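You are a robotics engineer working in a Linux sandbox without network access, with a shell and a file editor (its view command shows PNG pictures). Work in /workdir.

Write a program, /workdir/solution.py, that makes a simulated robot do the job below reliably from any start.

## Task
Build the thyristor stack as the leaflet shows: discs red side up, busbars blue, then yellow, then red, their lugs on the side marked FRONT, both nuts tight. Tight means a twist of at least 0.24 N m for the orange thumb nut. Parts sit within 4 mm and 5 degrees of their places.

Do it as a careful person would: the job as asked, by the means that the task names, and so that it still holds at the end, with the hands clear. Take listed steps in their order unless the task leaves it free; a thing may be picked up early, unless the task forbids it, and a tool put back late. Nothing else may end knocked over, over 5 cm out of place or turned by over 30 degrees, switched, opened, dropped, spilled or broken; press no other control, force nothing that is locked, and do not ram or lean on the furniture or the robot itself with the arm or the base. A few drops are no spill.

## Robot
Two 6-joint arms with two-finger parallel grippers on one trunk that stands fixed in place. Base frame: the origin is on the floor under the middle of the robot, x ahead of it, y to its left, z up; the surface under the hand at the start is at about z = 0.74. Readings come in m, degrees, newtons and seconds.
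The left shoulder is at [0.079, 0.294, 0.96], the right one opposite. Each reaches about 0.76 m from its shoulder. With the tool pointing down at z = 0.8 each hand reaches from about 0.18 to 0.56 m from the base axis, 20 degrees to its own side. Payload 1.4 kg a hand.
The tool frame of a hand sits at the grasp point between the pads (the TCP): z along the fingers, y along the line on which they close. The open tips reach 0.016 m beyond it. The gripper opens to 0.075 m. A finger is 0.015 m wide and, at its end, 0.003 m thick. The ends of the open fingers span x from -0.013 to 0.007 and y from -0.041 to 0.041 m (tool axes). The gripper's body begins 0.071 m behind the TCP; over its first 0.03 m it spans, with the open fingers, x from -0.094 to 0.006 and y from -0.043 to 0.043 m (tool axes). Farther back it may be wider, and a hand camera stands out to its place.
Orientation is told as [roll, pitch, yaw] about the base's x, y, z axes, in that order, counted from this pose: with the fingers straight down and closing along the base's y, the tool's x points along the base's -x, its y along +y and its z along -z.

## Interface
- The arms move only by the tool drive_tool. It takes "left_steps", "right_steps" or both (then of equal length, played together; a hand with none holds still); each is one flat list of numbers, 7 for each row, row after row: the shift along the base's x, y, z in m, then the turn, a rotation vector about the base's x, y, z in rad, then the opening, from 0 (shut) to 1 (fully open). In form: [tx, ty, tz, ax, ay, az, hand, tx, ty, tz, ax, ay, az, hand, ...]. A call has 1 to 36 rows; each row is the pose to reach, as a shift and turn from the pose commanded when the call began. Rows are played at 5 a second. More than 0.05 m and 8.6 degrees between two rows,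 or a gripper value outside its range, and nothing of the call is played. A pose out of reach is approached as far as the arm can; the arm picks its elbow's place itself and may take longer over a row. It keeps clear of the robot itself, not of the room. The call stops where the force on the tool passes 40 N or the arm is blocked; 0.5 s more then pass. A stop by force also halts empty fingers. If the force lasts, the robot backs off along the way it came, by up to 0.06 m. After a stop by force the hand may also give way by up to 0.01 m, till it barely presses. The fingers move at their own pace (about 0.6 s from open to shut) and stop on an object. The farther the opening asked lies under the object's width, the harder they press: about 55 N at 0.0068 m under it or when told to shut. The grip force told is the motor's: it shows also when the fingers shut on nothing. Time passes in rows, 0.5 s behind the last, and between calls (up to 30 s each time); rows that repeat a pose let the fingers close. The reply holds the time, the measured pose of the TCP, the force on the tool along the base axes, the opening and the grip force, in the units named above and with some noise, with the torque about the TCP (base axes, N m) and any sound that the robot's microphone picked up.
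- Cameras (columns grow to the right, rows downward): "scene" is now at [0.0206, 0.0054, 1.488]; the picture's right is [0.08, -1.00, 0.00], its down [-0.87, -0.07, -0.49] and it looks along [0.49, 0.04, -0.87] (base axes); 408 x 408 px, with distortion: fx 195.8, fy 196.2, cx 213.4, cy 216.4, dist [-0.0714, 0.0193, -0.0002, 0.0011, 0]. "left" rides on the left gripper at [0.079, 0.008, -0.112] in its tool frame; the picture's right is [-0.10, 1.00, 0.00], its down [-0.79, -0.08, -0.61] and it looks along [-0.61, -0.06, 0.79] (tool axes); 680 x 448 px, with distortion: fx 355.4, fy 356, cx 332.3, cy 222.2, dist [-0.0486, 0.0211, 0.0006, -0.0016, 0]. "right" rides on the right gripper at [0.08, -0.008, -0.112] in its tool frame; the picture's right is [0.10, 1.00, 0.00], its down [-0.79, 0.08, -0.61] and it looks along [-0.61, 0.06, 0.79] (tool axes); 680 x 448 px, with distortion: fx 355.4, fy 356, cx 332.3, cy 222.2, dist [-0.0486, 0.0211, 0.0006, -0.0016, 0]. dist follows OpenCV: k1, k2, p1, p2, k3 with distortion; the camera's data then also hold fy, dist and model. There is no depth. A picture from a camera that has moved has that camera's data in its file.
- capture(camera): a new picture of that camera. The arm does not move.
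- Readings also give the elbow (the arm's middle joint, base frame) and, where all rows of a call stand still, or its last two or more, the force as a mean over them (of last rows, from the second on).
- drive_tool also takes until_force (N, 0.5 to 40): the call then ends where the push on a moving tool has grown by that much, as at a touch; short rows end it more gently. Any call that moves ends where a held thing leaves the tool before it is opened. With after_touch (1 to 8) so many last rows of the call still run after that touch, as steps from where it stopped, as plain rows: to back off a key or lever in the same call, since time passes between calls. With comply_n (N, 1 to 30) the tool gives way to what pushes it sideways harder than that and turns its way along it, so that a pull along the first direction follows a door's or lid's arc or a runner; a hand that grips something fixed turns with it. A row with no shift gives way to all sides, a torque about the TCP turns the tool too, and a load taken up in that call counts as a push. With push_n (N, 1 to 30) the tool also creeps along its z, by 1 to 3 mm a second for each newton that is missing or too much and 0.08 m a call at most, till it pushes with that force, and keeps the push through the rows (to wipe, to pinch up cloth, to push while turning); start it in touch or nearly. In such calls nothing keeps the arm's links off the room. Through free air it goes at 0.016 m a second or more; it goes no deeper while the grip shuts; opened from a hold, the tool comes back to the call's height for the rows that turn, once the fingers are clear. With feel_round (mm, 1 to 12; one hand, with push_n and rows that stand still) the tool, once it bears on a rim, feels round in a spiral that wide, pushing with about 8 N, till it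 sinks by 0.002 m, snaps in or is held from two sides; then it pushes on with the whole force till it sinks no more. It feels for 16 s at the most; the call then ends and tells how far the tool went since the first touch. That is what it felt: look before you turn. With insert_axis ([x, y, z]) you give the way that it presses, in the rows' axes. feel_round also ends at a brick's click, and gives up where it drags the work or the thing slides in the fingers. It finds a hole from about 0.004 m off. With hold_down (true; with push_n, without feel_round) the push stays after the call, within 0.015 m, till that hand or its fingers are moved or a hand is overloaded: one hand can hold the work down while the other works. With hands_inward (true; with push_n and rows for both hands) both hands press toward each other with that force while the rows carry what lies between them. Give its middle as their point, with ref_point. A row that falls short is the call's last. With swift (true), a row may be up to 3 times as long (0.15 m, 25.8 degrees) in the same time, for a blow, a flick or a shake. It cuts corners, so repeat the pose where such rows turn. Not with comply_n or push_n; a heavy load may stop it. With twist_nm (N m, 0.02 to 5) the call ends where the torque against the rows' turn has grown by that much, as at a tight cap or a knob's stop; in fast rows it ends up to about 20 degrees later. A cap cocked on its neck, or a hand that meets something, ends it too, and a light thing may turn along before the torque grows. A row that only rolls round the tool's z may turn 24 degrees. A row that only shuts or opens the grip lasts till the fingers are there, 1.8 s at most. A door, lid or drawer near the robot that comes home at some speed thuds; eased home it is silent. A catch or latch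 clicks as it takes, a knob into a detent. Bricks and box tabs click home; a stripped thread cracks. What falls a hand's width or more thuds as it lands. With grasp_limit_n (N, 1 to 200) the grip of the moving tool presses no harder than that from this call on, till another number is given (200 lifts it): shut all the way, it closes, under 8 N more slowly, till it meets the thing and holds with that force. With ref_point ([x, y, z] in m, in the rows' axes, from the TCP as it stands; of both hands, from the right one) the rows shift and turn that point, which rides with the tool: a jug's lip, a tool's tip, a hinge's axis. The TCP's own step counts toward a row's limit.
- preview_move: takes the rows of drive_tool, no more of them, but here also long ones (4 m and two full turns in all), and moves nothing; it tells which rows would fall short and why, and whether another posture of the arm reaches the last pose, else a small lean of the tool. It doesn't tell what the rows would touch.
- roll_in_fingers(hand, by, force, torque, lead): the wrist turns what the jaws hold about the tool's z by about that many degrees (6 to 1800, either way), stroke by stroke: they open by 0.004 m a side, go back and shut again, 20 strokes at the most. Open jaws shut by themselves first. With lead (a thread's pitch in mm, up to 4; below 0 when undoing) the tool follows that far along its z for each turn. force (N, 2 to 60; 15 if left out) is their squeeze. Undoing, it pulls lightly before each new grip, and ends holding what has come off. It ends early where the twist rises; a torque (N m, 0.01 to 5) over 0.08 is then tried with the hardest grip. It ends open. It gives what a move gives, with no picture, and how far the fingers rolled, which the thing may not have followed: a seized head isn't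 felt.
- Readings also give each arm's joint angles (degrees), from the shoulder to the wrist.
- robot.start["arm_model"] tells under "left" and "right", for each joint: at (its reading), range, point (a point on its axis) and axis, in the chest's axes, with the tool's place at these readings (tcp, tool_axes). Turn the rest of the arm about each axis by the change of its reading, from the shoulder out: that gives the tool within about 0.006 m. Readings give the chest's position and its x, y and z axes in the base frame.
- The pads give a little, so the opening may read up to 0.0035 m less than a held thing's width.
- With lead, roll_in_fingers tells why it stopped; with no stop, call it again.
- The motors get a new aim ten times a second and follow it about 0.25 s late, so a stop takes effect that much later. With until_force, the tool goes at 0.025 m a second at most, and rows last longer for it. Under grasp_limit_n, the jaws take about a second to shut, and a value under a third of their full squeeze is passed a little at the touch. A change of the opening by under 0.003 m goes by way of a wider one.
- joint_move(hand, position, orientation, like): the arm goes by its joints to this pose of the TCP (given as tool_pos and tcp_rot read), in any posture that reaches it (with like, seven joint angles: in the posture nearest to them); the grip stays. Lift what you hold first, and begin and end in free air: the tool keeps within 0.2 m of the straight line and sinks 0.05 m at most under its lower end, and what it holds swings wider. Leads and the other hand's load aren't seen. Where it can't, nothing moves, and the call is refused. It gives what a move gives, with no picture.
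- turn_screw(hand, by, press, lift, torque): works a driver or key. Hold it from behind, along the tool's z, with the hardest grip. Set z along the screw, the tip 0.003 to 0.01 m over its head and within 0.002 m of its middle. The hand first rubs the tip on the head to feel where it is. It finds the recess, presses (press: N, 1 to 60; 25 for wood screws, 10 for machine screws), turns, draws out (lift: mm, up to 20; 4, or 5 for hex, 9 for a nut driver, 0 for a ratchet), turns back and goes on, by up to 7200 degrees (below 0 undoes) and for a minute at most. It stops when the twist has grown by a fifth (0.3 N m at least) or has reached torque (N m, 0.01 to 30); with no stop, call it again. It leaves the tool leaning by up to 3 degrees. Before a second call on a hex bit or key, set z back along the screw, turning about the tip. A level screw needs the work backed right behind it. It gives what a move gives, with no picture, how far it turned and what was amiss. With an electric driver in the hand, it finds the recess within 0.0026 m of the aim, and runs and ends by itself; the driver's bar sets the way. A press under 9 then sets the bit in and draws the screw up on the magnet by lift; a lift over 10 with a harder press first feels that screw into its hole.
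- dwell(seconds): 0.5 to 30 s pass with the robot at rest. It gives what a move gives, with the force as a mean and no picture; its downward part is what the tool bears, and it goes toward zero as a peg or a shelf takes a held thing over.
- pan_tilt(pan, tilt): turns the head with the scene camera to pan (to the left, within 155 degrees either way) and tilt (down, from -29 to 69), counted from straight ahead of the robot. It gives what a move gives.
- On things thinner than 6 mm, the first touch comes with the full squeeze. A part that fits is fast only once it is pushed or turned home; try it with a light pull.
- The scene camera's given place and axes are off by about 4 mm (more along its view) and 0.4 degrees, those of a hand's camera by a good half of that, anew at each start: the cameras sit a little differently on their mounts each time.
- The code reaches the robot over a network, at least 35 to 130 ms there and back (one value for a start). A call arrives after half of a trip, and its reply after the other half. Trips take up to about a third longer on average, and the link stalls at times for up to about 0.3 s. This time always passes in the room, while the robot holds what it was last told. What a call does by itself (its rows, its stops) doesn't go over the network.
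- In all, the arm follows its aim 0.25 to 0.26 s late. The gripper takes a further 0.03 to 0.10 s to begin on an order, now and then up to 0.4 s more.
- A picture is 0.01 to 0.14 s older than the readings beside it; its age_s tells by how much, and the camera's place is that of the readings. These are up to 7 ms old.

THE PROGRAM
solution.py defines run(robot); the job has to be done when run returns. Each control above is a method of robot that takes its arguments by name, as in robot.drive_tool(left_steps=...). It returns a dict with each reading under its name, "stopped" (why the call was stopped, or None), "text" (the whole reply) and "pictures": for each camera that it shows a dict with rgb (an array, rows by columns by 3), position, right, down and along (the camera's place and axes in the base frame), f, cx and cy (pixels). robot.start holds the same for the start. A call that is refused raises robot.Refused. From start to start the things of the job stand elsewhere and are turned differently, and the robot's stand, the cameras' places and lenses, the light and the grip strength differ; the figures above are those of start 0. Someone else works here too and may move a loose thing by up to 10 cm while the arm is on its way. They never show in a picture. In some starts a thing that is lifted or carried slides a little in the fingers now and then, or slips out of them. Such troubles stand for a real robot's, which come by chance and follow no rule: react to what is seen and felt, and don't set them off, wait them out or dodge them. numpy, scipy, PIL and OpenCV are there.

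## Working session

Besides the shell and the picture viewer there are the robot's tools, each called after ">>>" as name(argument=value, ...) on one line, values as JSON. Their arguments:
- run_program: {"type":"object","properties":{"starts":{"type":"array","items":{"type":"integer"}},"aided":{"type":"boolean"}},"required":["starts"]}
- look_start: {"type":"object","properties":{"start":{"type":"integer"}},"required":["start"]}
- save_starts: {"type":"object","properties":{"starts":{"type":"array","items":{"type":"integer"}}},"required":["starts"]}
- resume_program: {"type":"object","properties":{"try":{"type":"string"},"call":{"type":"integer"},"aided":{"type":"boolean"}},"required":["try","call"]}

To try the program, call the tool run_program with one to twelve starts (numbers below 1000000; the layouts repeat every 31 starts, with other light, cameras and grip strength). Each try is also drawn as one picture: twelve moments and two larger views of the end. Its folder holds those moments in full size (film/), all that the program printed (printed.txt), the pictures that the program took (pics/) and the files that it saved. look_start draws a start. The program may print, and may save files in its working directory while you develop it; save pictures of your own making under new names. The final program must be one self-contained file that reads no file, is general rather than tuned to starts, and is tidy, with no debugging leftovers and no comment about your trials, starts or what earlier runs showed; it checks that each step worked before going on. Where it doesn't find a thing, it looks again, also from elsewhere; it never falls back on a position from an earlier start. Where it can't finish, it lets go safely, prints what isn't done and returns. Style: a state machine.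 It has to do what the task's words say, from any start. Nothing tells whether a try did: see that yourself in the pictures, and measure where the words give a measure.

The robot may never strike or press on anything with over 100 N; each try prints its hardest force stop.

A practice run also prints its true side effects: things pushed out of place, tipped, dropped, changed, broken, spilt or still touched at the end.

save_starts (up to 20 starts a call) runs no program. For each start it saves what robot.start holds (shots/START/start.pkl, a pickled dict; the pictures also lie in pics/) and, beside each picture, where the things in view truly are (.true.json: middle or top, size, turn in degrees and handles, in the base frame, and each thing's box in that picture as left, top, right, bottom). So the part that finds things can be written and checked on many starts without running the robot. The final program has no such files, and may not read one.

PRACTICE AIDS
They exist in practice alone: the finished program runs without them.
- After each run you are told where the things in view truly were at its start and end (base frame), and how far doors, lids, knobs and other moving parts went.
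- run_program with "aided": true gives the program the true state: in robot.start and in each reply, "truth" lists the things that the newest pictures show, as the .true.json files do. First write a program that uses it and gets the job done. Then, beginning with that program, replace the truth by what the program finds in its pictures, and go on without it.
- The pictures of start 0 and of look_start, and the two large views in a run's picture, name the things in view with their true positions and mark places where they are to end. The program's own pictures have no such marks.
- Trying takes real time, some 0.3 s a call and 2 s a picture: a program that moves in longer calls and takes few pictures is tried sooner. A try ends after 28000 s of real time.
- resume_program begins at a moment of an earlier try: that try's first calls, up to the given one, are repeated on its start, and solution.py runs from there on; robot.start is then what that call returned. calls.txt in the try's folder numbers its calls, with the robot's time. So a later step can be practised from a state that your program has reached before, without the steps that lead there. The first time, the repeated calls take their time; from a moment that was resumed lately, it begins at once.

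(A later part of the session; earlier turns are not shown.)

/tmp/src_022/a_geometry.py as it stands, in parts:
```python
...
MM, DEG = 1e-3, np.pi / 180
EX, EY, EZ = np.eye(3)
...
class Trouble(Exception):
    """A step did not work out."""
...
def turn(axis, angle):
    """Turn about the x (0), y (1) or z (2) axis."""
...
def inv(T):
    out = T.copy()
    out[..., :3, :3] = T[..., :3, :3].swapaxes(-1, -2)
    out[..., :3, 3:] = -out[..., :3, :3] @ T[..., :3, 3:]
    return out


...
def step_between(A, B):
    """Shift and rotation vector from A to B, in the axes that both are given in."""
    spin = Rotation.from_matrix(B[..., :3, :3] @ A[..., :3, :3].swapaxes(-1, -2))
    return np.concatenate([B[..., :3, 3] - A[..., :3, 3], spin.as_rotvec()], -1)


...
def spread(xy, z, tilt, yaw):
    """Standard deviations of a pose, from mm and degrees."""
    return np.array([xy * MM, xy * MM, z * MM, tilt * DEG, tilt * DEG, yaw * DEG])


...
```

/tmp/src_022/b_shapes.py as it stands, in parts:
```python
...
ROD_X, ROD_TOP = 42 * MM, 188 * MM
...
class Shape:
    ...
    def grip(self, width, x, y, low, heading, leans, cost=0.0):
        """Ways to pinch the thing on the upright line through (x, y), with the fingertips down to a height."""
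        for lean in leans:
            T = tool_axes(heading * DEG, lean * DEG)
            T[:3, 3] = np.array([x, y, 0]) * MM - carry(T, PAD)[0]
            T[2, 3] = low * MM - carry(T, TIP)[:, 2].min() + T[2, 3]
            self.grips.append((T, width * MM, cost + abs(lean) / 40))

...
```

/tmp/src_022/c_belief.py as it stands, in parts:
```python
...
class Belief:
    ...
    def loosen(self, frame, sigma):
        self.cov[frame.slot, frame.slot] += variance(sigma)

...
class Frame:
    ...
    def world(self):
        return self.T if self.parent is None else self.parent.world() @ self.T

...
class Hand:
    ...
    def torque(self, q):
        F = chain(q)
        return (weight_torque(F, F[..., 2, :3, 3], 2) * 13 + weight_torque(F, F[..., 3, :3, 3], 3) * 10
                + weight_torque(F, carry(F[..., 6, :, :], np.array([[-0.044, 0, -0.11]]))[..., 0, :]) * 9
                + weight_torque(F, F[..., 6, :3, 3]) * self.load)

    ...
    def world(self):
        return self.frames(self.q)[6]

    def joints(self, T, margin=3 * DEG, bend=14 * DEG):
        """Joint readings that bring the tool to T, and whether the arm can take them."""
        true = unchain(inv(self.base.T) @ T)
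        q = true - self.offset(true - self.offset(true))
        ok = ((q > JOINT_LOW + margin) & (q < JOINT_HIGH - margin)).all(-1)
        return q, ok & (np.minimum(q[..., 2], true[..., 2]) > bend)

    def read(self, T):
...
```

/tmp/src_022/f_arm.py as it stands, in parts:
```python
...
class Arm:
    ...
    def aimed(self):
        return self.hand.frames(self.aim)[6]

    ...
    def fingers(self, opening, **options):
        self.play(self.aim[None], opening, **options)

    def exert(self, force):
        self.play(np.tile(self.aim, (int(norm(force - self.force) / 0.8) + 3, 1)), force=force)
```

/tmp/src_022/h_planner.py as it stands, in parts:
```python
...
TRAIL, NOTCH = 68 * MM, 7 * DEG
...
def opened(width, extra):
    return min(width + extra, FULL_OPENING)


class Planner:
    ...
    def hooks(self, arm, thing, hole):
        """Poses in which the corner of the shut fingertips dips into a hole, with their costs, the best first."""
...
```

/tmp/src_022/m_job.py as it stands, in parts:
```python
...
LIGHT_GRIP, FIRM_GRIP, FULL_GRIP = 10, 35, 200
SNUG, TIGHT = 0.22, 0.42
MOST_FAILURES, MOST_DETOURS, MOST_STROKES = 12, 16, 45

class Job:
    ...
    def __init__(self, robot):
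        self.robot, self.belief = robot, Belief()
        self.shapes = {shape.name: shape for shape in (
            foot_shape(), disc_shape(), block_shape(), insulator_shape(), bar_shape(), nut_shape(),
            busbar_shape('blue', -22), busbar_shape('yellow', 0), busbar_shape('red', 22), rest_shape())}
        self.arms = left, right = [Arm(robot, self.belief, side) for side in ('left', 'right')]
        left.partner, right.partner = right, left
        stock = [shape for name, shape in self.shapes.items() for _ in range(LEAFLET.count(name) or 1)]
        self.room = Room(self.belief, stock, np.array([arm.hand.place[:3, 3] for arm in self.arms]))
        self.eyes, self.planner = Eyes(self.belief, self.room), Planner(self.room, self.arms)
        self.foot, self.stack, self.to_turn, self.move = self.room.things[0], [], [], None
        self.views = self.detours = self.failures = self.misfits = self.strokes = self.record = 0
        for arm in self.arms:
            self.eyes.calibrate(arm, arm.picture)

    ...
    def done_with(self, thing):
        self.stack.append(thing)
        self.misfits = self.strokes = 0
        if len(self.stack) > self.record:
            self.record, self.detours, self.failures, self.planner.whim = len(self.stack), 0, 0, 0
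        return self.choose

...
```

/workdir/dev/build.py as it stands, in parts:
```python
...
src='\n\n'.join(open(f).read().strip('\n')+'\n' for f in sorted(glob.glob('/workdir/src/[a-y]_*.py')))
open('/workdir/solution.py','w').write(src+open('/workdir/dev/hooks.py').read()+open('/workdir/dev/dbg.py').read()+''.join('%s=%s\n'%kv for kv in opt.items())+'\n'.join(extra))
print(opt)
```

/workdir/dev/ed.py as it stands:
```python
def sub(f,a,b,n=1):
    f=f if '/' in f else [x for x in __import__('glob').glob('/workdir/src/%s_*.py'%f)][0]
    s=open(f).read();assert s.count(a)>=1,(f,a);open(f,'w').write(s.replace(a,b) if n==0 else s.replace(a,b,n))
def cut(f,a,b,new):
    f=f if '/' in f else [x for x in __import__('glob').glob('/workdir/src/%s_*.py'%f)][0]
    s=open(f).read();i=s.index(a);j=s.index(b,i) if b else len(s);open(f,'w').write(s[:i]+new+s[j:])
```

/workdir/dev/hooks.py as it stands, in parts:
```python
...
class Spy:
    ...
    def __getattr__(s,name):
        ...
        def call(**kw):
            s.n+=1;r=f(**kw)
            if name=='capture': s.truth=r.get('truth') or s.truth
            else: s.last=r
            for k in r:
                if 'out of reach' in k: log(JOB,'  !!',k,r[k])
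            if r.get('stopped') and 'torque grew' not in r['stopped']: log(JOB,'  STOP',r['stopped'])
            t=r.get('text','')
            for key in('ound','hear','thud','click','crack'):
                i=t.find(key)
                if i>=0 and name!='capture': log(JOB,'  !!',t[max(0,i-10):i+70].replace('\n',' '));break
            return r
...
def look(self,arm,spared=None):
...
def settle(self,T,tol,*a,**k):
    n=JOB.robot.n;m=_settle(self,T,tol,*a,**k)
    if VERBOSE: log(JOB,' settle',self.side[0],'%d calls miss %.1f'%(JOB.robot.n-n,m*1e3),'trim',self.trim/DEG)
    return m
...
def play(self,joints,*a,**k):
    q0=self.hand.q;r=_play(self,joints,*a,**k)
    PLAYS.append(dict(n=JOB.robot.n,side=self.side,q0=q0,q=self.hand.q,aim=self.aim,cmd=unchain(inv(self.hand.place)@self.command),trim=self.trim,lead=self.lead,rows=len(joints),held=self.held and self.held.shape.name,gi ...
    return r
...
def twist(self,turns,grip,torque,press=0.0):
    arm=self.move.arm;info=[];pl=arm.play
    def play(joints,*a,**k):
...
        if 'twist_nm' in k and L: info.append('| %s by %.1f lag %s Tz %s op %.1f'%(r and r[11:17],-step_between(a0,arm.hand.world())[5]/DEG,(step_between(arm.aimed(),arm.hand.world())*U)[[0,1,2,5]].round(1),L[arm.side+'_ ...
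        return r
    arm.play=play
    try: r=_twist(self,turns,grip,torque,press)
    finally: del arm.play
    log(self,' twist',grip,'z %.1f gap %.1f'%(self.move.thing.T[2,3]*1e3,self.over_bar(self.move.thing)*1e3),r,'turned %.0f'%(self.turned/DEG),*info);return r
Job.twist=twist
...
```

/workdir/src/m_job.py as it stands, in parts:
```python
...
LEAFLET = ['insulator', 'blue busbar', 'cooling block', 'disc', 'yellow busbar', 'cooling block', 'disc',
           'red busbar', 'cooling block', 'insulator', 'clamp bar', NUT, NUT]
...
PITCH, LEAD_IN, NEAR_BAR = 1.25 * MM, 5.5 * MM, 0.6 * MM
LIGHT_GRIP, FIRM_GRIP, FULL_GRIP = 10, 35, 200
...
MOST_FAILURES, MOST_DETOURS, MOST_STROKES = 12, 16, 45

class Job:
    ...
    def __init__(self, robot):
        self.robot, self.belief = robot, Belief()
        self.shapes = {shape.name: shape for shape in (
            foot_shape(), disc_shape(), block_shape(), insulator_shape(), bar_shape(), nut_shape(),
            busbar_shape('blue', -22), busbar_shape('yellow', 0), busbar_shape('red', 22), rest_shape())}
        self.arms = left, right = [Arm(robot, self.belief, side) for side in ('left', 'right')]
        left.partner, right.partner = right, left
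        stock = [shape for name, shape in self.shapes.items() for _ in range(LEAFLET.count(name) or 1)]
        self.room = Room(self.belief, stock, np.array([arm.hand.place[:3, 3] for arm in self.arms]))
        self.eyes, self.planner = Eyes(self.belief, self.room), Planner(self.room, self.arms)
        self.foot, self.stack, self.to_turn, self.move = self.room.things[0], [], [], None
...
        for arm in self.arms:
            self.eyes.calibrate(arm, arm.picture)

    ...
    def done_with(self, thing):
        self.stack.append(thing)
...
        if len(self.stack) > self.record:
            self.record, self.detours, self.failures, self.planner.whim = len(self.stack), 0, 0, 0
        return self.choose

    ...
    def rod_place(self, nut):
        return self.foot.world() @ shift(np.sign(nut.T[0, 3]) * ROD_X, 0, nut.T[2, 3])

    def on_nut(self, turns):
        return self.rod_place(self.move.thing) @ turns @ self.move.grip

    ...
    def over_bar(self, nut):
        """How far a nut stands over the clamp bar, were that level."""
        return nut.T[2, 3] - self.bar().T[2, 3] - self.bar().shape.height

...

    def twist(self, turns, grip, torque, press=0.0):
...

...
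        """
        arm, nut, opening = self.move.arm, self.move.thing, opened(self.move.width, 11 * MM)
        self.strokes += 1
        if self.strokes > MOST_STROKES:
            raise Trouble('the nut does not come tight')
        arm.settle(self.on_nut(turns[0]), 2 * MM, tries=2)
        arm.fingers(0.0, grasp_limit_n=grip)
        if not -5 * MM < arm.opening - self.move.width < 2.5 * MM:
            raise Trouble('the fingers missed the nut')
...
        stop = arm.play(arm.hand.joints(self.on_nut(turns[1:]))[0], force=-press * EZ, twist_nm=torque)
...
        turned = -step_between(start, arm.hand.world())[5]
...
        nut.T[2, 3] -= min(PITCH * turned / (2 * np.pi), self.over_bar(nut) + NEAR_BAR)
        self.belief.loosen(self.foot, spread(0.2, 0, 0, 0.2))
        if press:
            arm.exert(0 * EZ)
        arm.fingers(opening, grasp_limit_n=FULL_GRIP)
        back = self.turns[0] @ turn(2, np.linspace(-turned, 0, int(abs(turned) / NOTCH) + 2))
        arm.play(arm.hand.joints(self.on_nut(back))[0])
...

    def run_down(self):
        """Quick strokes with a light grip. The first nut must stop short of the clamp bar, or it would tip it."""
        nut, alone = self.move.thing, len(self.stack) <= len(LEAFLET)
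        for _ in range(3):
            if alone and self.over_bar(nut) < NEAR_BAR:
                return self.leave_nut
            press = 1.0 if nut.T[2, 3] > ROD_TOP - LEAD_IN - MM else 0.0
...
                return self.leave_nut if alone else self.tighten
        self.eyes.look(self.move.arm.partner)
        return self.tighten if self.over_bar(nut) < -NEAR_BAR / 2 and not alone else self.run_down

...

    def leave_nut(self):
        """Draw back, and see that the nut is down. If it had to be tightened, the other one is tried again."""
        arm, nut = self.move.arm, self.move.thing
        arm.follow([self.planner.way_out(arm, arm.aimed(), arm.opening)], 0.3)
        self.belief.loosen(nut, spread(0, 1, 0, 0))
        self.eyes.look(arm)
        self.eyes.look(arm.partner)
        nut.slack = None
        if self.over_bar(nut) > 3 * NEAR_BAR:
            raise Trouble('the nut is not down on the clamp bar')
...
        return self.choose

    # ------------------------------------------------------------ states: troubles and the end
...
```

```bash
cd /workdir; cat > /tmp/e.py <<'EOF'
exec(open('/workdir/dev/ed.py').read())
sub('m',"self.views = self.detours = self.failures = self.misfits = self.strokes = self.record = 0",
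        "self.views = self.detours = self.failures = self.misfits = self.strokes = self.turned = self.record = 0")
sub('m',"SNUG, TIGHT = 0.22, 0.42\n","SNUG, TIGHT, SLOW_TURN = 0.22, 0.42, 0.8 * DEG\n")
cut('m',"    def twist(self, turns","    def leave_nut(self):",'''    def twist(self, turns, grip, torque, press=0.0):
        """Take hold of the nut, turn it, let go and go back. Tells whether it came to a stop.

        A firm grip may slide onto the flats of the nut first, so its stop counts only if going on stops again.
        """
        arm, nut, opening = self.move.arm, self.move.thing, opened(self.move.width, 11 * MM)
        self.strokes += 1
        if self.strokes > MOST_STROKES:
            raise Trouble('the nut does not come tight')
        arm.settle(self.on_nut(turns[0]), 2 * MM, tries=2)
        arm.fingers(0.0, grasp_limit_n=grip)
        if not -5 * MM < arm.opening - self.move.width < 2.5 * MM:
            raise Trouble('the fingers missed the nut')
        start, rod = arm.hand.world(), self.rod_place(nut)
        stop = arm.play(arm.hand.joints(self.on_nut(turns[1:]))[0], force=-press * EZ, twist_nm=torque)
        if stop and grip == FIRM_GRIP:
            onward = rod @ turn(2, -np.arange(1, 19) * SLOW_TURN) @ inv(rod) @ arm.aimed()
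            stop = arm.play(arm.hand.joints(onward)[0], twist_nm=torque)
        turned = -step_between(start, arm.hand.world())[5]
        self.turned += turned
        nut.T[2, 3] -= min(PITCH * turned / (2 * np.pi), self.over_bar(nut) + NEAR_BAR)
        self.belief.loosen(self.foot, spread(0.2, 0, 0, 0.2))
        if press:
            arm.exert(0 * EZ)
        arm.fingers(opening, grasp_limit_n=FULL_GRIP)
        back = self.turns[0] @ turn(2, np.linspace(-turned, 0, int(abs(turned) / NOTCH) + 2))
        arm.play(arm.hand.joints(self.on_nut(back))[0])
        return bool(stop)

    def run_down(self):
        """Quick strokes with a light grip. The first nut must stop short of the clamp bar, or it would tip it."""
        nut, alone = self.move.thing, len(self.stack) <= len(LEAFLET)
        for _ in range(3):
            if alone and self.over_bar(nut) < NEAR_BAR:
                return self.leave_nut
            press = 1.0 if nut.T[2, 3] > ROD_TOP - LEAD_IN - MM else 0.0
            if self.twist(self.turns, LIGHT_GRIP, SNUG, press):
                return self.leave_nut if alone else self.tighten
        self.eyes.look(self.move.arm.partner)
        return self.tighten if self.over_bar(nut) < -NEAR_BAR / 2 and not alone else self.run_down

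    def tighten(self):
        """Turn slowly with a firm grip, up to the torque."""
        slowly = self.turns[0] @ turn(2, -np.arange(37) * SLOW_TURN)
        return self.leave_nut if self.twist(slowly, FIRM_GRIP, TIGHT) else self.run_down

''')
sub('m','''        self.to_turn = [other for other in self.stack[-2:]
                        if other.shape is nut.shape and other is not nut and self.strokes > 1]
        return self.choose
''','''        again = self.turned > 20 * DEG and self.detours < MOST_DETOURS
        self.to_turn = [other for other in self.stack[-2:] if again and other.shape is nut.shape and other is not nut]
        self.turned, self.detours = 0, self.detours + 1
        return self.choose
''')
sub('m',"self.misfits = self.strokes = 0","self.misfits = 0")
sub('/workdir/dev/hooks.py',"r and round(r/DEG,1),*info)","r,'turned %.0f'%(self.turned/DEG),*info)")
sub('/workdir/dev/hooks.py',"""info.append('lag %s F %s T %s op %.1f/%.0fN'%(step_between(arm.aimed(),arm.hand.world())*U,L[arm.side+'_ft_force'],L[arm.side+'_ft_torque'],arm.opening*1e3,L[arm.side+'_grip_force']))""",
"""info.append('| %s by %.1f lag %s Tz %s op %.1f'%(r and r[11:17],-step_between(a0,arm.hand.world())[5]/DEG,(step_between(arm.aimed(),arm.hand.world())*U)[[0,1,2,5]].round(1),L[arm.side+'_ft_torque'][2],arm.opening*1e3))""")
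sub('/workdir/dev/hooks.py',"        r=pl(joints,*a,**k);L=self.robot.last","        a0=arm.hand.world();r=pl(joints,*a,**k);L=self.robot.last")
sub('/workdir/dev/hooks.py',"if r.get('stopped'): log","if r.get('stopped') and 'torque grew' not in r['stopped']: log")
EOF
python3 /tmp/e.py; grep -n "detours" src/m_job.py; awk 'length>120 {print FILENAME": "FNR": "length}' src/*.py; python3 dev/build.py MAX_TROUBLES=20; cd /tmp/mk; (OMP_NUM_THREADS=1 timeout 500 python3 /workdir/dev/mock.py 14 15 16 > a.txt 2>&1 &  OMP_NUM_THREADS=1 timeout 500 python3 /workdir/dev/mock.py 17 19 23 > b.txt 2>&1; wait); cat a.txt b.txt
```

```text
27:        self.views = self.detours = self.failures = self.misfits = self.strokes = self.turned = self.record = 0
177:        self.detours += thing.in_doubt
211:        return self.planner.transfer(part, self.leaves(part, self.room.others(part)), 2 + 3 * self.detours)
240:                or cheapest(planner.shove(part) for part in stuck if part.askew() and self.detours % 4 < 2)
250:        if any(thing.in_doubt for thing in self.room.others()) and self.detours < MOST_DETOURS:
266:        if self.move is None or self.detours > MOST_DETOURS:
310:        self.detours += 1
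352:        self.detours += 1
456:        if clearing and self.detours < MOST_DETOURS:
467:            self.record, self.detours, self.failures, self.planner.whim = len(self.stack), 0, 0, 0
579:        again = self.turned > 20 * DEG and self.detours < MOST_DETOURS
581:        self.turned, self.detours = 0, self.detours + 1
{'RESUME': 'None', 'STOP_AT': '99', 'VERBOSE': '0', 'MAX_TROUBLES': '20'}
start 14
The stack is built, and both nuts are tight.
  calls 552 rows 2936 stack 13 search 5 haul 1 set_aside 1 49s
start 15
The stack is built, and both nuts are tight.
  calls 633 rows 3215 stack 13 search 5 haul 3 set_aside 5 53s
start 16
The stack is built, and both nuts are tight.
  calls 609 rows 3114 stack 13 search 5 haul 2 set_aside 4 32s
start 17
The stack is built, and both nuts are tight.
  calls 608 rows 3201 stack 13 search 5 haul 2 set_aside 4 49s
start 19
The stack is built, and both nuts are tight.
  calls 594 rows 3088 stack 13 search 9 haul 1 set_aside 3 35s
start 23
The stack is built, and both nuts are tight.
  calls 579 rows 3017 stack 13 search 5 haul 2 set_aside 2 32s
```

```bash
cd /workdir; rm -rf /tmp/src_023; cp -r src /tmp/src_023; tail -5 solution.py
```

```text
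    T[:3,3]=c-T[:3,:3]@[0,-.0178 if bus else 0,0];T[2,3]=t['foot_top_z'][0];return T
RESUME=None
STOP_AT=99
VERBOSE=0
MAX_TROUBLES=20
```

>>> run_program(starts=[14,15,16,17,19,23], aided=true)

```text
start 14: the program ran to its end; ended at 1387 s after 797 calls; force stops 0; side effects: none; picture: runs/023_start14/film.png
truly, at the start (base frame, m): brown insulator middle [0.697, -0.058, 0.749], turned 117.0 degrees; blue-tipped busbar middle [0.326, -0.099, 0.762], turned -145.0 degrees; cooling block middle [0.474, 0.19, 0.752], turned -139.0 degrees; disc thyristor middle [0.414, 0.099, 0.75], turned -134.0 degrees; yellow-tipped busbar middle [0.384, -0.181, 0.762], turned -145.0 degrees; cooling block middle [0.538, 0.088, 0.752], turned -136.0 degrees; disc thyristor middle [0.361, 0.04, 0.75], turned 115.0 degrees; red-tipped busbar middle [0.441, -0.262, 0.762], turned -145.0 degrees; cooling block middle [0.642, 0.066, 0.752], turned -145.0 degrees; brown insulator middle [0.431, -0.01, 0.749], turned -147.0 degrees; clamp bar middle [0.684, 0.012, 0.745], turned -135.0 degrees; orange thumb nut middle [0.61, -0.111, 0.75], turned -117.0 degrees; orange thumb nut middle [0.519, -0.159, 0.75], turned -122.0 degrees; busbar rest middle [0.394, -0.195, 0.745], turned -145.0 degrees; stack foot middle [0.509, -0.056, 0.834], turned -135.0 degrees
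truly, at the end (base frame, m): brown insulator middle [0.51, -0.056, 0.896], turned 120.0 degrees; blue-tipped busbar middle [0.497, -0.046, 0.785], turned -135.0 degrees; cooling block middle [0.51, -0.058, 0.788], turned -135.0 degrees; disc thyristor middle [0.51, -0.058, 0.808], turned -129.0 degrees; yellow-tipped busbar middle [0.498, -0.045, 0.829], turned -135.0 degrees; cooling block middle [0.51, -0.055, 0.833], turned -135.0 degrees; disc thyristor middle [0.509, -0.056, 0.852], turned 89.0 degrees; red-tipped busbar middle [0.497, -0.043, 0.874], turned -135.0 degrees; cooling block middle [0.51, -0.056, 0.878], turned -135.0 degrees; brown insulator middle [0.509, -0.056, 0.765], turned -157.0 degrees; clamp bar middle [0.51, -0.056, 0.91], turned -135.0 degrees; orange thumb nut middle [0.539, -0.027, 0.925], turned -66.0 degrees; orange thumb nut middle [0.479, -0.086, 0.925], turned 173.0 degrees; busbar rest middle [0.394, -0.195, 0.745], turned -145.0 degrees
#163 TROUBLE the cooling block is not seen clearly
Trouble: the cooling block is not seen clearly.
#795 FINISH 2516s 
The stack is built, and both nuts are tight.

start 15: the program ran to its end; ended at 1700 s after 1037 calls; force stops 0; side effects: none; picture: runs/023_start15/film.png
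truly, at the start (base frame, m): brown insulator middle [0.53, 0.081, 0.749], turned 39.0 degrees; blue-tipped busbar middle [0.333, -0.035, 0.762], turned -140.0 degrees; cooling block middle [0.556, 0.242, 0.752], turned -123.0 degrees; disc thyristor middle [0.482, 0.146, 0.75], turned -101.0 degrees; yellow-tipped busbar middle [0.397, -0.112, 0.762], turned -140.0 degrees; cooling block middle [0.647, 0.116, 0.752], turned -116.0 degrees; disc thyristor middle [0.417, 0.098, 0.75], turned -144.0 degrees; red-tipped busbar middle [0.465, -0.21, 0.76], turned -5.0 degrees; cooling block middle [0.743, -0.013, 0.752], turned 48.0 degrees; brown insulator middle [0.463, 0.019, 0.749], turned -26.0 degrees; clamp bar middle [0.705, 0.046, 0.745], turned -128.0 degrees; orange thumb nut middle [0.618, -0.081, 0.75], turned 139.0 degrees; orange thumb nut middle [0.59, -0.146, 0.75], turned -112.0 degrees; busbar rest middle [0.408, -0.125, 0.745], turned -140.0 degrees; stack foot middle [0.544, -0.021, 0.834], turned -135.0 degrees
truly, at the end (base frame, m): brown insulator middle [0.545, -0.021, 0.896], turned 38.0 degrees; blue-tipped busbar middle [0.534, -0.009, 0.785], turned -135.0 degrees; cooling block middle [0.545, -0.022, 0.788], turned -136.0 degrees; disc thyristor middle [0.546, -0.022, 0.807], turned -125.0 degrees; yellow-tipped busbar middle [0.533, -0.01, 0.829], turned -135.0 degrees; cooling block middle [0.546, -0.021, 0.832], turned 44.0 degrees; disc thyristor middle [0.545, -0.022, 0.852], turned -57.0 degrees; red-tipped busbar middle [0.532, -0.011, 0.874], turned -136.0 degrees; cooling block middle [0.546, -0.021, 0.877], turned 45.0 degrees; brown insulator middle [0.545, -0.022, 0.764], turned -15.0 degrees; clamp bar middle [0.545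, -0.022, 0.91], turned -135.0 degrees; orange thumb nut middle [0.515, -0.051, 0.924], turned -25.0 degrees; orange thumb nut middle [0.574, 0.008, 0.925], turned -90.0 degrees; busbar rest middle [0.408, -0.125, 0.745], turned -140.0 degrees
truly, parts that move: printer power switch slides from 0 (shut) to 10 (open) mm: 0 at the start, 0 to 0 on the way, 0 at the end
#52 TROUBLE the insulator slipped out
Trouble: the insulator slipped out.
#87 TROUBLE the insulator does not sit in its place
Trouble: the insulator does not sit in its place.
#151 TROUBLE the insulator does not sit in its place
Trouble: the insulator does not sit in its place.
#392 TROUBLE the cooling block slipped out
Trouble: the cooling block slipped out.
#713 TROUBLE the thumb nut does not go down
Trouble: the thumb nut does not go down.
#1035 FINISH 2863s 
The stack is built, and both nuts are tight.

start 16: the program ran to its end; ended at 1546 s after 928 calls; force stops 0; side effects: none; picture: runs/023_start16/film.png
truly, at the start (base frame, m): brown insulator middle [0.486, 0.06, 0.749], turned -121.0 degrees; blue-tipped busbar middle [0.309, -0.009, 0.762], turned -141.0 degrees; cooling block middle [0.547, 0.254, 0.752], turned -134.0 degrees; disc thyristor middle [0.463, 0.156, 0.75], turned -152.0 degrees; yellow-tipped busbar middle [0.372, -0.087, 0.762], turned -141.0 degrees; cooling block middle [0.598, 0.151, 0.752], turned -142.0 degrees; disc thyristor middle [0.381, 0.095, 0.75], turned -134.0 degrees; red-tipped busbar middle [0.435, -0.164, 0.762], turned -141.0 degrees; cooling block middle [0.665, 0.088, 0.752], turned -128.0 degrees; brown insulator middle [0.409, 0.034, 0.749], turned -137.0 degrees; clamp bar middle [0.743, 0.027, 0.745], turned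 -120.0 degrees; orange thumb nut middle [0.665, -0.064, 0.75], turned -133.0 degrees; orange thumb nut middle [0.585, -0.12, 0.75], turned -15.0 degrees; busbar rest middle [0.383, -0.1, 0.745], turned -141.0 degrees; stack foot middle [0.544, -0.021, 0.834], turned -135.0 degrees; leaflet middle [0.706, -0.234, 0.873], turned -140.0 degrees
truly, at the end (base frame, m): brown insulator middle [0.545, -0.021, 0.896], turned -135.0 degrees; blue-tipped busbar middle [0.533, -0.01, 0.785], turned -135.0 degrees; cooling block middle [0.545, -0.02, 0.832], turned -135.0 degrees; disc thyristor middle [0.547, -0.021, 0.807], turned -145.0 degrees; yellow-tipped busbar middle [0.534, -0.009, 0.829], turned -135.0 degrees; cooling block middle [0.546, -0.021, 0.788], turned -135.0 degrees; disc thyristor middle [0.545, -0.021, 0.852], turned -48.0 degrees; red-tipped busbar middle [0.533, -0.009, 0.874], turned -135.0 degrees; cooling block middle [0.544, -0.021, 0.877], turned -135.0 degrees; clamp bar middle [0.545, -0.022, 0.91], turned -135.0 degrees; orange thumb nut middle [0.515, -0.051, 0.924], turned 81.0 degrees; orange thumb nut middle [0.574, 0.008, 0.925], turned 15.0 degrees; busbar rest middle [0.383, -0.1, 0.745], turned -141.0 degrees
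truly, parts that move: printer power switch slides from 0 (shut) to 10 (open) mm: 0 at the start, 0 to 0 on the way, 0 at the end
#149 TROUBLE the disc slipped out
Trouble: the disc slipped out.
#528 TROUBLE the clamp bar slipped out
Trouble: the clamp bar slipped out.
#926 FINISH 2747s 
The stack is built, and both nuts are tight.

start 17: the program ran to its end; ended at 1336 s after 822 calls; force stops 0; side effects: none; picture: runs/023_start17/film.png
truly, at the start (base frame, m): brown insulator middle [0.462, 0.042, 0.749], turned 122.0 degrees; blue-tipped busbar middle [0.332, -0.037, 0.762], turned -134.0 degrees; cooling block middle [0.535, 0.216, 0.752], turned -122.0 degrees; disc thyristor middle [0.441, 0.118, 0.75], turned -133.0 degrees; yellow-tipped busbar middle [0.404, -0.106, 0.762], turned -134.0 degrees; cooling block middle [0.558, 0.114, 0.752], turned -135.0 degrees; disc thyristor middle [0.384, 0.068, 0.75], turned -133.0 degrees; red-tipped busbar middle [0.498, -0.163, 0.76], turned 127.0 degrees; cooling block middle [0.66, 0.085, 0.752], turned -141.0 degrees; brown insulator middle [0.301, 0.049, 0.749], turned 101.0 degrees; clamp bar middle [0.731, 0.034, 0.745], turned -116.0 degrees; orange thumb nut middle [0.65, -0.063, 0.75], turned 79.0 degrees; orange thumb nut middle [0.592, -0.113, 0.75], turned 66.0 degrees; busbar rest middle [0.416, -0.118, 0.745], turned -134.0 degrees; stack foot middle [0.544, -0.021, 0.834], turned -135.0 degrees; leaflet middle [0.698, -0.218, 0.873], turned -133.0 degrees
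truly, at the end (base frame, m): brown insulator middle [0.546, -0.021, 0.896], turned 177.0 degrees; blue-tipped busbar middle [0.534, -0.009, 0.785], turned -135.0 degrees; cooling block middle [0.546, -0.021, 0.788], turned -136.0 degrees; disc thyristor middle [0.546, -0.021, 0.807], turned -168.0 degrees; yellow-tipped busbar middle [0.534, -0.009, 0.829], turned -135.0 degrees; cooling block middle [0.546, -0.021, 0.833], turned -136.0 degrees; disc thyristor middle [0.546, -0.021, 0.852], turned -87.0 degrees; red-tipped busbar middle [0.533, -0.008, 0.874], turned -135.0 degrees; cooling block middle [0.545, -0.022, 0.877], turned -136.0 degrees; clamp bar middle [0.545, -0.022, 0.91], turned 45.0 degrees; orange thumb nut middle [0.515, -0.051, 0.925], turned 0.0 degrees; orange thumb nut middle [0.574, 0.008, 0.925], turned 85.0 degrees; busbar rest middle [0.417, -0.118, 0.745], turned -134.0 degrees
#820 FINISH 2467s 
The stack is built, and both nuts are tight.

start 19: the program ran to its end; ended at 1359 s after 761 calls; force stops 0; side effects: none; picture: runs/023_start19/film.png
truly, at the start (base frame, m): brown insulator middle [0.433, 0.004, 0.749], turned 15.0 degrees; blue-tipped busbar middle [0.261, -0.152, 0.762], turned -137.0 degrees; cooling block middle [0.479, 0.171, 0.752], turned -122.0 degrees; disc thyristor middle [0.361, 0.069, 0.75], turned 82.0 degrees; yellow-tipped busbar middle [0.329, -0.225, 0.762], turned -137.0 degrees; cooling block middle [0.543, 0.115, 0.752], turned -137.0 degrees; disc thyristor middle [0.271, -0.027, 0.75], turned -148.0 degrees; red-tipped busbar middle [0.397, -0.298, 0.762], turned -137.0 degrees; cooling block middle [0.57, 0.011, 0.752], turned -138.0 degrees; brown insulator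 middle [0.359, -0.077, 0.749], turned -166.0 degrees; clamp bar middle [0.667, -0.084, 0.745], turned -125.0 degrees; orange thumb nut middle [0.612, -0.044, 0.75], turned -113.0 degrees; orange thumb nut middle [0.493, -0.196, 0.75], turned 171.0 degrees; busbar rest middle [0.341, -0.238, 0.745], turned -137.0 degrees; stack foot middle [0.474, -0.092, 0.834], turned -135.0 degrees; leaflet middle [0.691, -0.271, 0.873], turned -135.0 degrees
truly, at the end (base frame, m): brown insulator middle [0.475, -0.092, 0.896], turned 83.0 degrees; blue-tipped busbar middle [0.462, -0.08, 0.785], turned -135.0 degrees; cooling block middle [0.475, -0.092, 0.788], turned -135.0 degrees; disc thyristor middle [0.476, -0.092, 0.807], turned 95.0 degrees; yellow-tipped busbar middle [0.462, -0.081, 0.829], turned -135.0 degrees; cooling block middle [0.475, -0.092, 0.832], turned -136.0 degrees; disc thyristor middle [0.475, -0.092, 0.852], turned -178.0 degrees; red-tipped busbar middle [0.461, -0.079, 0.874], turned -135.0 degrees; cooling block middle [0.475, -0.092, 0.877], turned -136.0 degrees; brown insulator middle [0.474, -0.092, 0.764], turned -127.0 degrees; clamp bar middle [0.474, -0.092, 0.91], turned -136.0 degrees; orange thumb nut middle [0.444, -0.121, 0.924], turned 104.0 degrees; orange thumb nut middle [0.504, -0.062, 0.925], turned 176.0 degrees; busbar rest middle [0.341, -0.238, 0.745], turned -137.0 degrees; stack foot middle [0.474, -0.092, 0.834], turned -135.0 degrees
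#759 FINISH 2508s 
The stack is built, and both nuts are tight.

start 23: the program ran to its end; ended at 1230 s after 777 calls; force stops 0; side effects: none; picture: runs/023_start23/film.png
truly, at the start (base frame, m): brown insulator middle [0.491, 0.059, 0.749], turned -131.0 degrees; blue-tipped busbar middle [0.334, -0.019, 0.758], turned -47.0 degrees; cooling block middle [0.525, 0.217, 0.752], turned -154.0 degrees; disc thyristor middle [0.435, 0.151, 0.75], turned -139.0 degrees; yellow-tipped busbar middle [0.424, -0.126, 0.762], turned -131.0 degrees; cooling block middle [0.605, 0.151, 0.752], turned -139.0 degrees; disc thyristor middle [0.363, 0.088, 0.75], turned -129.0 degrees; red-tipped busbar middle [0.495, -0.192, 0.762], turned -171.0 degrees; cooling block middle [0.667, 0.091, 0.752], turned -145.0 degrees; brown insulator middle [0.421, 0.041, 0.749], turned -133.0 degrees; clamp bar middle [0.748, -0.019, 0.745], turned -122.0 degrees; orange thumb nut middle [0.641, -0.057, 0.75], turned -145.0 degrees; orange thumb nut middle [0.612, -0.118, 0.75], turned -116.0 degrees; stack foot middle [0.544, -0.021, 0.834], turned -135.0 degrees; busbar rest middle [0.437, -0.138, 0.745], turned -131.0 degrees
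truly, at the end (base frame, m): brown insulator middle [0.546, -0.022, 0.896], turned -145.0 degrees; blue-tipped busbar middle [0.534, -0.009, 0.785], turned -136.0 degrees; cooling block middle [0.545, -0.022, 0.833], turned -136.0 degrees; disc thyristor middle [0.546, -0.021, 0.807], turned -147.0 degrees; yellow-tipped busbar middle [0.534, -0.009, 0.829], turned -136.0 degrees; cooling block middle [0.546, -0.021, 0.788], turned -136.0 degrees; disc thyristor middle [0.545, -0.022, 0.852], turned -49.0 degrees; red-tipped busbar middle [0.534, -0.008, 0.874], turned -137.0 degrees; cooling block middle [0.545, -0.021, 0.877], turned -137.0 degrees; brown insulator middle [0.544, -0.022, 0.764], turned -136.0 degrees; clamp bar middle [0.545, -0.022, 0.91], turned -136.0 degrees; orange thumb nut middle [0.515, -0.051, 0.925], turned 107.0 degrees; orange thumb nut middle [0.575, 0.008, 0.925], turned -74.0 degrees; busbar rest middle [0.437, -0.138, 0.745], turned -131.0 degrees
truly, parts that move: printer power switch slides from 0 (shut) to 10 (open) mm: 0 at the start, 0 to 0 on the way, 0 at the end
#775 FINISH 2407s 
The stack is built, and both nuts are tight.
```

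```bash
cd /workdir; for s in 14 15 16 17 19 23; do echo == $s; grep -E "twist 35|LEAVE_NUT" runs/023_start$s/log.txt | sed 's/lag \[[^]]*\] //g' | cut -c1-150; done
```

```text
== 14
#603 LEAVE_NUT 1712s 
#738  twist 35 z 176.2 gap -0.6 False turned 2083 | None by 28.1 Tz 0.07 op 31.0
#747  twist 35 z 176.2 gap -0.6 True turned 2173 | row 18 by 11.3 Tz 0.07 op 30.2 | row 7  by 1.6 Tz 0.08 op 30.2
#747 LEAVE_NUT 2372s 
#762  twist 35 z 176.6 gap -0.0 False turned 28 | None by 27.9 Tz 0.11 op 30.5
#775  twist 35 z 176.0 gap -0.6 True turned 210 | row 12 by 7.9 Tz 0.09 op 30.2 | row 6  by 2.1 Tz 0.15 op 30.5
#775 LEAVE_NUT 2469s 
#792  twist 35 z 176.3 gap -0.1 True turned 7 | row 12 by 5.6 Tz 0.09 op 30.5 | row 7  by 1.8 Tz 0.07 op 30.2
#792 LEAVE_NUT 2511s 
== 15
#821 LEAVE_NUT 2136s 
#961  twist 35 z 175.9 gap -0.6 False turned 2080 | None by 27.9 Tz 0.07 op 30.8
#979  twist 35 z 175.9 gap -0.6 True turned 2279 | row 8  by 3.5 Tz 0.06 op 30.6 | row 4  by 0.4 Tz 0.07 op 30.8
#979 LEAVE_NUT 2705s 
#1018  twist 35 z 175.7 gap -0.6 True turned 461 | row 10 by 4.5 Tz 0.1 op 30.6 | row 3  by 0.3 Tz 0.09 op 30.6
#1018 LEAVE_NUT 2834s 
#1032  twist 35 z 175.9 gap -0.4 True turned 2 | row 7  by 2.2 Tz 0.05 op 30.6 | row 3  by 0.2 Tz -0.01 op 30.6
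#1032 LEAVE_NUT 2858s 
== 16
#707 LEAVE_NUT 1891s 
#846  twist 35 z 176.3 gap -0.6 False turned 2077 | None by 27.8 Tz 0.11 op 30.7
#865  twist 35 z 176.3 gap -0.6 True turned 2294 | row 5  by 1.6 Tz -0.04 op 31.0 | row 3  by 0.3 Tz 0.01 op 31.0
#865 LEAVE_NUT 2544s 
#908  twist 35 z 176.1 gap -0.6 True turned 486 | row 21 by 14.5 Tz 0.08 op 30.3 | row 7  by 2.1 Tz 0.05 op 30.3
#908 LEAVE_NUT 2699s 
#923  twist 35 z 176.3 gap -0.4 True turned 12 | row 16 by 9.4 Tz 0.04 op 30.3 | row 7  by 2.4 Tz 0.06 op 30.4
#923 LEAVE_NUT 2743s 
== 17
#602 LEAVE_NUT 1558s 
#742  twist 35 z 175.8 gap -0.6 False turned 2080 | None by 28.1 Tz 0.07 op 30.8
#756  twist 35 z 175.8 gap -0.6 True turned 2191 | row 7  by 2.7 Tz -0.01 op 30.0 | row 4  by 0.1 Tz 0.01 op 30.0
#756 LEAVE_NUT 2246s 
#776  twist 35 z 176.6 gap 0.3 False turned 28 | None by 28.2 Tz 0.06 op 31.2
#793  twist 35 z 175.7 gap -0.6 False turned 348 | None by 27.7 Tz 0.2 op 30.4
#802  twist 35 z 175.7 gap -0.6 True turned 435 | row 18 by 11.6 Tz -0.07 op 30.4 | row 4  by 0.5 Tz -0.05 op 30.4
#802 LEAVE_NUT 2423s 
#815  twist 35 z 176.0 gap -0.3 True turned 7 | row 12 by 6.6 Tz 0.09 op 30.0 | row 4  by 0.3 Tz 0.01 op 30.0
#815 LEAVE_NUT 2461s 
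== 19
#482 LEAVE_NUT 1316s 
#620  twist 35 z 176.2 gap -0.6 False turned 1787 | None by 27.9 Tz 0.01 op 30.3
#637  twist 35 z 176.2 gap -0.6 False turned 2108 | None by 28.0 Tz 0.07 op 31.1
#655  twist 35 z 176.2 gap -0.6 True turned 2414 | row 20 by 12.1 Tz 0.03 op 30.0 | row 7  by 1.4 Tz 0.03 op 30.3
#655 LEAVE_NUT 2099s 
#667  twist 35 z 177.0 gap 0.2 False turned 28 | None by 27.9 Tz 0.06 op 30.3
#684  twist 35 z 176.2 gap -0.6 False turned 348 | None by 28.1 Tz 0.13 op 30.3
#693  twist 35 z 176.2 gap -0.6 True turned 445 | row 19 by 11.3 Tz 0.07 op 30.3 | row 5  by 0.6 Tz 0.05 op 30.3
#693 LEAVE_NUT 2288s 
#705  twist 35 z 176.0 gap -0.6 False turned 15 | row 7  by 1.8 Tz 0.1 op 31.1 | None by 13.3 Tz 0.24 op 30.3
#723  twist 35 z 176.0 gap -0.6 False turned 321 | row 8  by 2.3 Tz -0.02 op 31.1 | None by 13.1 Tz 0.25 op 30.3
#743  twist 35 z 176.0 gap -0.6 True turned 613 | row 5  by -0.1 Tz 0.0 op 30.7 | row 4  by 0.3 Tz 0.01 op 30.7
#743 LEAVE_NUT 2473s 
#756  twist 35 z 176.5 gap -0.0 True turned 12 | row 17 by 10.7 Tz 0.03 op 30.3 | row 4  by 0.9 Tz 0.04 op 30.3
#756 LEAVE_NUT 2504s 
== 23
#556 LEAVE_NUT 1431s 
#681  twist 35 z 176.0 gap -0.6 False turned 1789 | None by 27.6 Tz 0.07 op 30.7
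#698  twist 35 z 176.0 gap -0.6 False turned 2109 | None by 28.1 Tz 0.03 op 31.0
#711  twist 35 z 176.0 gap -0.6 True turned 2222 | row 4  by 1.0 Tz 0.01 op 31.0 | row 4  by 0.4 Tz 0.06 op 31.0
#711 LEAVE_NUT 2149s 
#729  twist 35 z 177.0 gap 0.5 False turned 28 | None by 28.1 Tz 0.06 op 31.0
#746  twist 35 z 175.9 gap -0.6 False turned 349 | None by 28.8 Tz 0.11 op 30.7
#755  twist 35 z 175.9 gap -0.6 True turned 445 | row 8  by 4.1 Tz 0.02 op 31.0 | row 3  by 0.6 Tz 0.05 op 31.0
#755 LEAVE_NUT 2356s 
#770  twist 35 z 175.9 gap -0.5 True turned 19 | row 27 by 18.5 Tz 0.04 op 30.4 | row 4  by 0.9 Tz 0.06 op 30.1
#770 LEAVE_NUT 2400s 
```

```bash
cd /workdir; awk -F'[# ]' '$2>=44 && $2<=190' runs/023_start15/log.txt | grep -v " room " | cut -c1-200
```

```text
#44  look l 0.80 seen 12 innov 0.8  | insu 0.74/61/1 true-est [ 2.05  0.83 -0.04] tilt 0
#44 CHOOSE 138s 
#44 FETCH 140s insulator left cost 9.8 lean 61 at [-0.  0. 12.] w42 from [  56. -162.]/55 to STACK tilt 0 z 19
#46  look l 0.63 seen 12 innov 1.1  | insu 0.72/64/5 true-est [ 2.21  0.85 -0.25] tilt 0
#52   STOP stopped in row 6 (left hand): the held thing left the tool; the commanded pose is now the measured one
#52 TROUBLE the insulator slipped out
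#52 RECOVER 156s 
#52 AFTER_DROP 156s 
#53 CHOOSE 158s 
#53 SEARCH 158s 
#55  found insulator  true-est [2.34 1.1  0.01] tilt 0
#55  look l 0.80 seen 11 innov 0.9  | insu 0.43/42/3 true-est [2.34 1.1  0.01] tilt 0
#55 SEARCH 164s 
#55 CHOOSE 164s 
#55 FETCH 166s insulator left cost 10.0 lean 61 at [ 0. -0. 12.] w42 from [  48. -164.]/52 to STACK tilt 0 z 19
#57  look l 0.62 seen 10 innov 1.2 red !0.63/35/3 disc!0.62/65/15 | insu 0.65/63/5 true-est [ 2.42  1.14 -0.11] tilt 0
#63  look l 0.60 seen 11 innov 2.9 thum!0.70/23/2 | insu 0.69/39/1 true-est [ 1.79  0.65 -0.6 ] tilt 1 inhand [ 0.66  1.02  0.78  0.54 -0.38  0.06]
#63 BRING 185s 
#66 LOWER 197s 
#67  look r 0.84 seen 5 innov 0.9   inhand [ 0.67  1.03  0.77  0.53 -0.38  0.06]
#68  look l 0.60 seen 6 innov 1.1 cool!0.52/82/24  inhand [ 0.68  1.03  0.77  0.54 -0.38  0.06]
#68  both insu n 2 r0.45/29/1 l0.62/39/0 r0.62/24/0 l0.66/35/1 l0.71/34/0 r0.67/24/10 moved 2.8 true-est [ 2.04  4.08 -0.49] tilt 1  inhand [-1.28 -1.95  0.4  -1.05  0.12 -0.04]
#71  look r 0.84 seen 5 innov 0.3   inhand [-1.27 -1.9   0.41 -1.05  0.12 -0.03]
#72  look l 0.61 seen 6 innov 0.1   inhand [-1.3  -1.93  0.41 -1.03  0.1  -0.03]
#72  both insu n 2 r0.88/24/1 l0.55/33/1 r0.79/24/0 l0.65/34/2 l0.72/36/1 r0.41/29/3 moved 0.8 true-est [1.31 3.67 0.26] tilt 1  inhand [-1.36 -1.88  0.41 -1.    0.29 -0.02]
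#78 CHECK 220s 
#79  found cooling block moved 62 true-est [2.03 4.8  1.11] tilt 0
#79  look r 0.81 seen 6 innov 0.3  
#80  look l 0.63 seen 9 innov 2.5  
#80  both insu n 2 r0.73/45/6 l0.57/63/10 r0.73/44/2 l0.56/63/5 l0.58/64/8 r0.35/43/2 moved 3.4 true-est [ 3.43  6.67 -0.32] tilt 7  seat [ 1.49  3.44  2.4   4.59 -2.1  -0.04]
#84  found cooling block moved 64 true-est [4.4  7.37 0.9 ] tilt 0
#84  look r 0.67 seen 8 innov 1.6 disc!0.45/44/6  LOST disc
#87  look l 0.89 seen 6 innov 1.1 disc!0.33/33/9 
#87  both insu n 2 r0.81/62/8 l0.44/61/1 r0.85/62/4 l0.67/61/1 moved 4.5 true-est [ 3.1   6.54 -0.09] tilt 7  seat [ 1.5   3.68  2.17  5.59 -1.97 -0.01]
#87 TROUBLE the insulator does not sit in its place
#87 RECOVER 249s 
#91 CHOOSE 259s 
#91 SEARCH 259s 
#94  found disc  true-est [1.88 6.89 0.04] tilt 0
#94  look l 0.83 seen 7 innov 0.9  | insu 0.00/0/inf true-est [ 3.05  6.44 -0.08] tilt 7
#94 SEARCH 266s 
#94 CHOOSE 266s 
#94 FETCH 267s insulator left cost 22.7 lean 57 at [ 1.  2. 18.] w42 from [-1.  4.]/40 to [  20. -152.]/51
#99  look l 0.67 seen 7 innov 0.4  | insu 0.66/62/5 true-est [ 2.8   6.26 -0.04] tilt 7
#101  look l 0.57 seen 6 innov 1.2 cool!0.42/79/0 | insu 0.52/63/4 true-est [2.86 6.41 0.08] tilt 7
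#107  look l 0.69 seen 7 innov 0.6 cool!0.53/90/0 | insu 0.71/55/3 true-est [ 2.46  4.3  -0.  ] tilt 6 inhand [ 1.19  1.8   1.49 -0.66  0.15  0.1 ]
#107 SET_ASIDE 293s 
#114  look l 0.55 seen 9 innov 1.5 red !0.59/56/9 disc!0.56/64/1 | insu 0.75/63/18 true-est [ 0.66  7.69 -0.34] tilt 0
#114 CHOOSE 308s 
#114 FETCH 309s insulator left cost 9.9 lean 61 at [ 0.  0. 12.] w42 from [  18. -145.]/51 to STACK tilt 0 z 19
#116  look l 0.57 seen 8 innov 0.6 red !0.64/55/2 cool!0.58/64/2 | insu 0.62/64/1 true-est [ 0.61  7.76 -0.32] tilt 0
#121  look l 0.59 seen 11 innov 2.0  | insu 0.74/42/0 true-est [ 1.44  8.45 -1.14] tilt 0 inhand [ 0.59  0.44 -0.48  0.22 -0.44 -0.  ]
#121 BRING 325s 
#125 LOWER 339s 
#126  found cooling block moved 60 true-est [ 2.35 11.36  0.91] tilt 0
#126  look r 0.78 seen 4 innov 0.5   inhand [ 0.59  0.44 -0.48  0.22 -0.44 -0.  ]
#127  look l 0.65 seen 7 innov 1.2 cool!0.45/76/10  inhand [ 0.59  0.43 -0.48  0.23 -0.45 -0.  ]
#127  both insu n 2 r0.75/36/2 l0.60/42/0 r0.78/36/1 l0.70/37/7 moved 2.0 true-est [ 3.24  8.62 -0.48] tilt 1  inhand [-0.88 -0.47 -0.63 -1.14  0.79  0.13]
#130  look r 0.84 seen 4 innov 0.2   inhand [-0.9  -0.45 -0.62 -1.14  0.78  0.14]
#131  look l 0.59 seen 5 innov 0.5   inhand [-0.93 -0.44 -0.58 -1.13  0.75  0.15]
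#131  both insu n 2 r0.75/36/1 l0.59/37/2 r0.78/36/0 l0.65/37/3 l0.69/36/1 r0.73/37/9 moved 0.8 true-est [ 3.39  9.31 -0.43] tilt 0  inhand [-0.63 -0.54 -0.78 -1.24  1.07  0.01]
#136  wiggle 2.5 [ 1.91  2.38  3.61  0.61 -0.4  -0.16] -> [ 3.33  1.86  2.78  0.54 -0.33 -0.16]
#139 CHECK 372s 
#140  look r 0.87 seen 6 innov 0.2  
#141  look l 0.63 seen 7 innov 1.6 thum!0.81/21/6 
#141  both insu n 1 r0.92/62/5 l0.47/64/11 r0.90/62/2 l0.48/64/7 l0.54/52/5 r0.24/54/2 moved 2.1 true-est [ 4.8  11.51  1.87] tilt 6  seat [ 0.09  2.21 -0.14  2.57 -2.45  0.  ]
#150  found cooling block moved 44 true-est [ 6.23 11.78  0.89] tilt 0
#150  look r 0.69 seen 8 innov 0.7  
#151  look l 0.86 seen 7 innov 0.3  
#151  both insu n 2 r0.75/64/5 l0.34/61/0 r0.70/64/3 l0.72/61/3 l0.75/60/4 r0.72/64/3 moved 4.1 true-est [ 3.    9.68 -0.18] tilt 6  seat [ 2.9   2.07  1.98  3.8  -4.35 -0.01]
#151 TROUBLE the insulator does not sit in its place
#151 RECOVER 396s 
#155 CHOOSE 407s 
#155 FETCH 408s insulator left cost 25.0 lean 57 at [ 1.  1. 18.] w42 from [0. 4.]/50 to [  -6. -171.]/63
#159  look l 0.63 seen 7 innov 1.1  | insu 0.53/62/5 true-est [ 2.81  9.51 -0.18] tilt 6
#161  look l 0.60 seen 5 innov 0.3 cool!0.40/80/2 thum!0.76/21/4 | insu 0.53/64/1 true-est [2.77 9.69 0.01] tilt 6
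#167  look l 0.68 seen 8 innov 1.0  | insu 0.67/58/2 true-est [3.09 7.29 0.14] tilt 6 inhand [ 1.55  1.36  0.54 -0.84  0.68  0.05]
#167 SET_ASIDE 429s 
#174  look l 0.57 seen 9 innov 0.6 red !0.60/55/1 cool!0.62/86/5 disc!0.52/65/0 insu!0.43/63/16 | insu 0.43/63/16 true-est [-4.08 15.76  6.03] tilt 0
#174 CHOOSE 446s 
#174 HAUL 448s insulator SHOVE way [ 67. -10.   0.] tilt 6 left cost 1.0 from [  -6. -171.]/63 to [  42. -159.]/21 joints [-25.82  43.14  81.19  26.72  -2.15  20.67]
#176  found yellow busbar moved 4 true-est [-0.87  6.57  0.6 ] tilt 0
#176  look l 0.73 seen 11 innov 0.6 red !0.50/50/1 | insu 0.54/61/11 true-est [-1.37  6.91  6.06] tilt 0
#176 CHOOSE 455s 
#176 HAUL 457s insulator SHOVE way [55. 41.  0.] tilt 6 left cost 0.9 from [  -9. -161.]/63 to [  36. -114.]/46 joints [-23.97  39.07  89.83  22.92  -8.96  46.12]
#178  look l 0.76 seen 12 innov 1.7 yell!0.42/33/1 | insu 0.93/41/13 true-est [-0.17 11.04  0.13] tilt 0
#180  look l 0.79 seen 11 innov 0.3 yell!0.39/33/0 | insu 0.83/42/1 true-est [-0.33 11.15  0.06] tilt 0
#189  look l 0.82 seen 11 innov 0.9 insu!0.32/41/9 | insu 0.32/41/9 true-est [ -42.54   -7.31 9000.  ] tilt 0
#189 CHOOSE 481s 
#189 SEARCH 481s 
```

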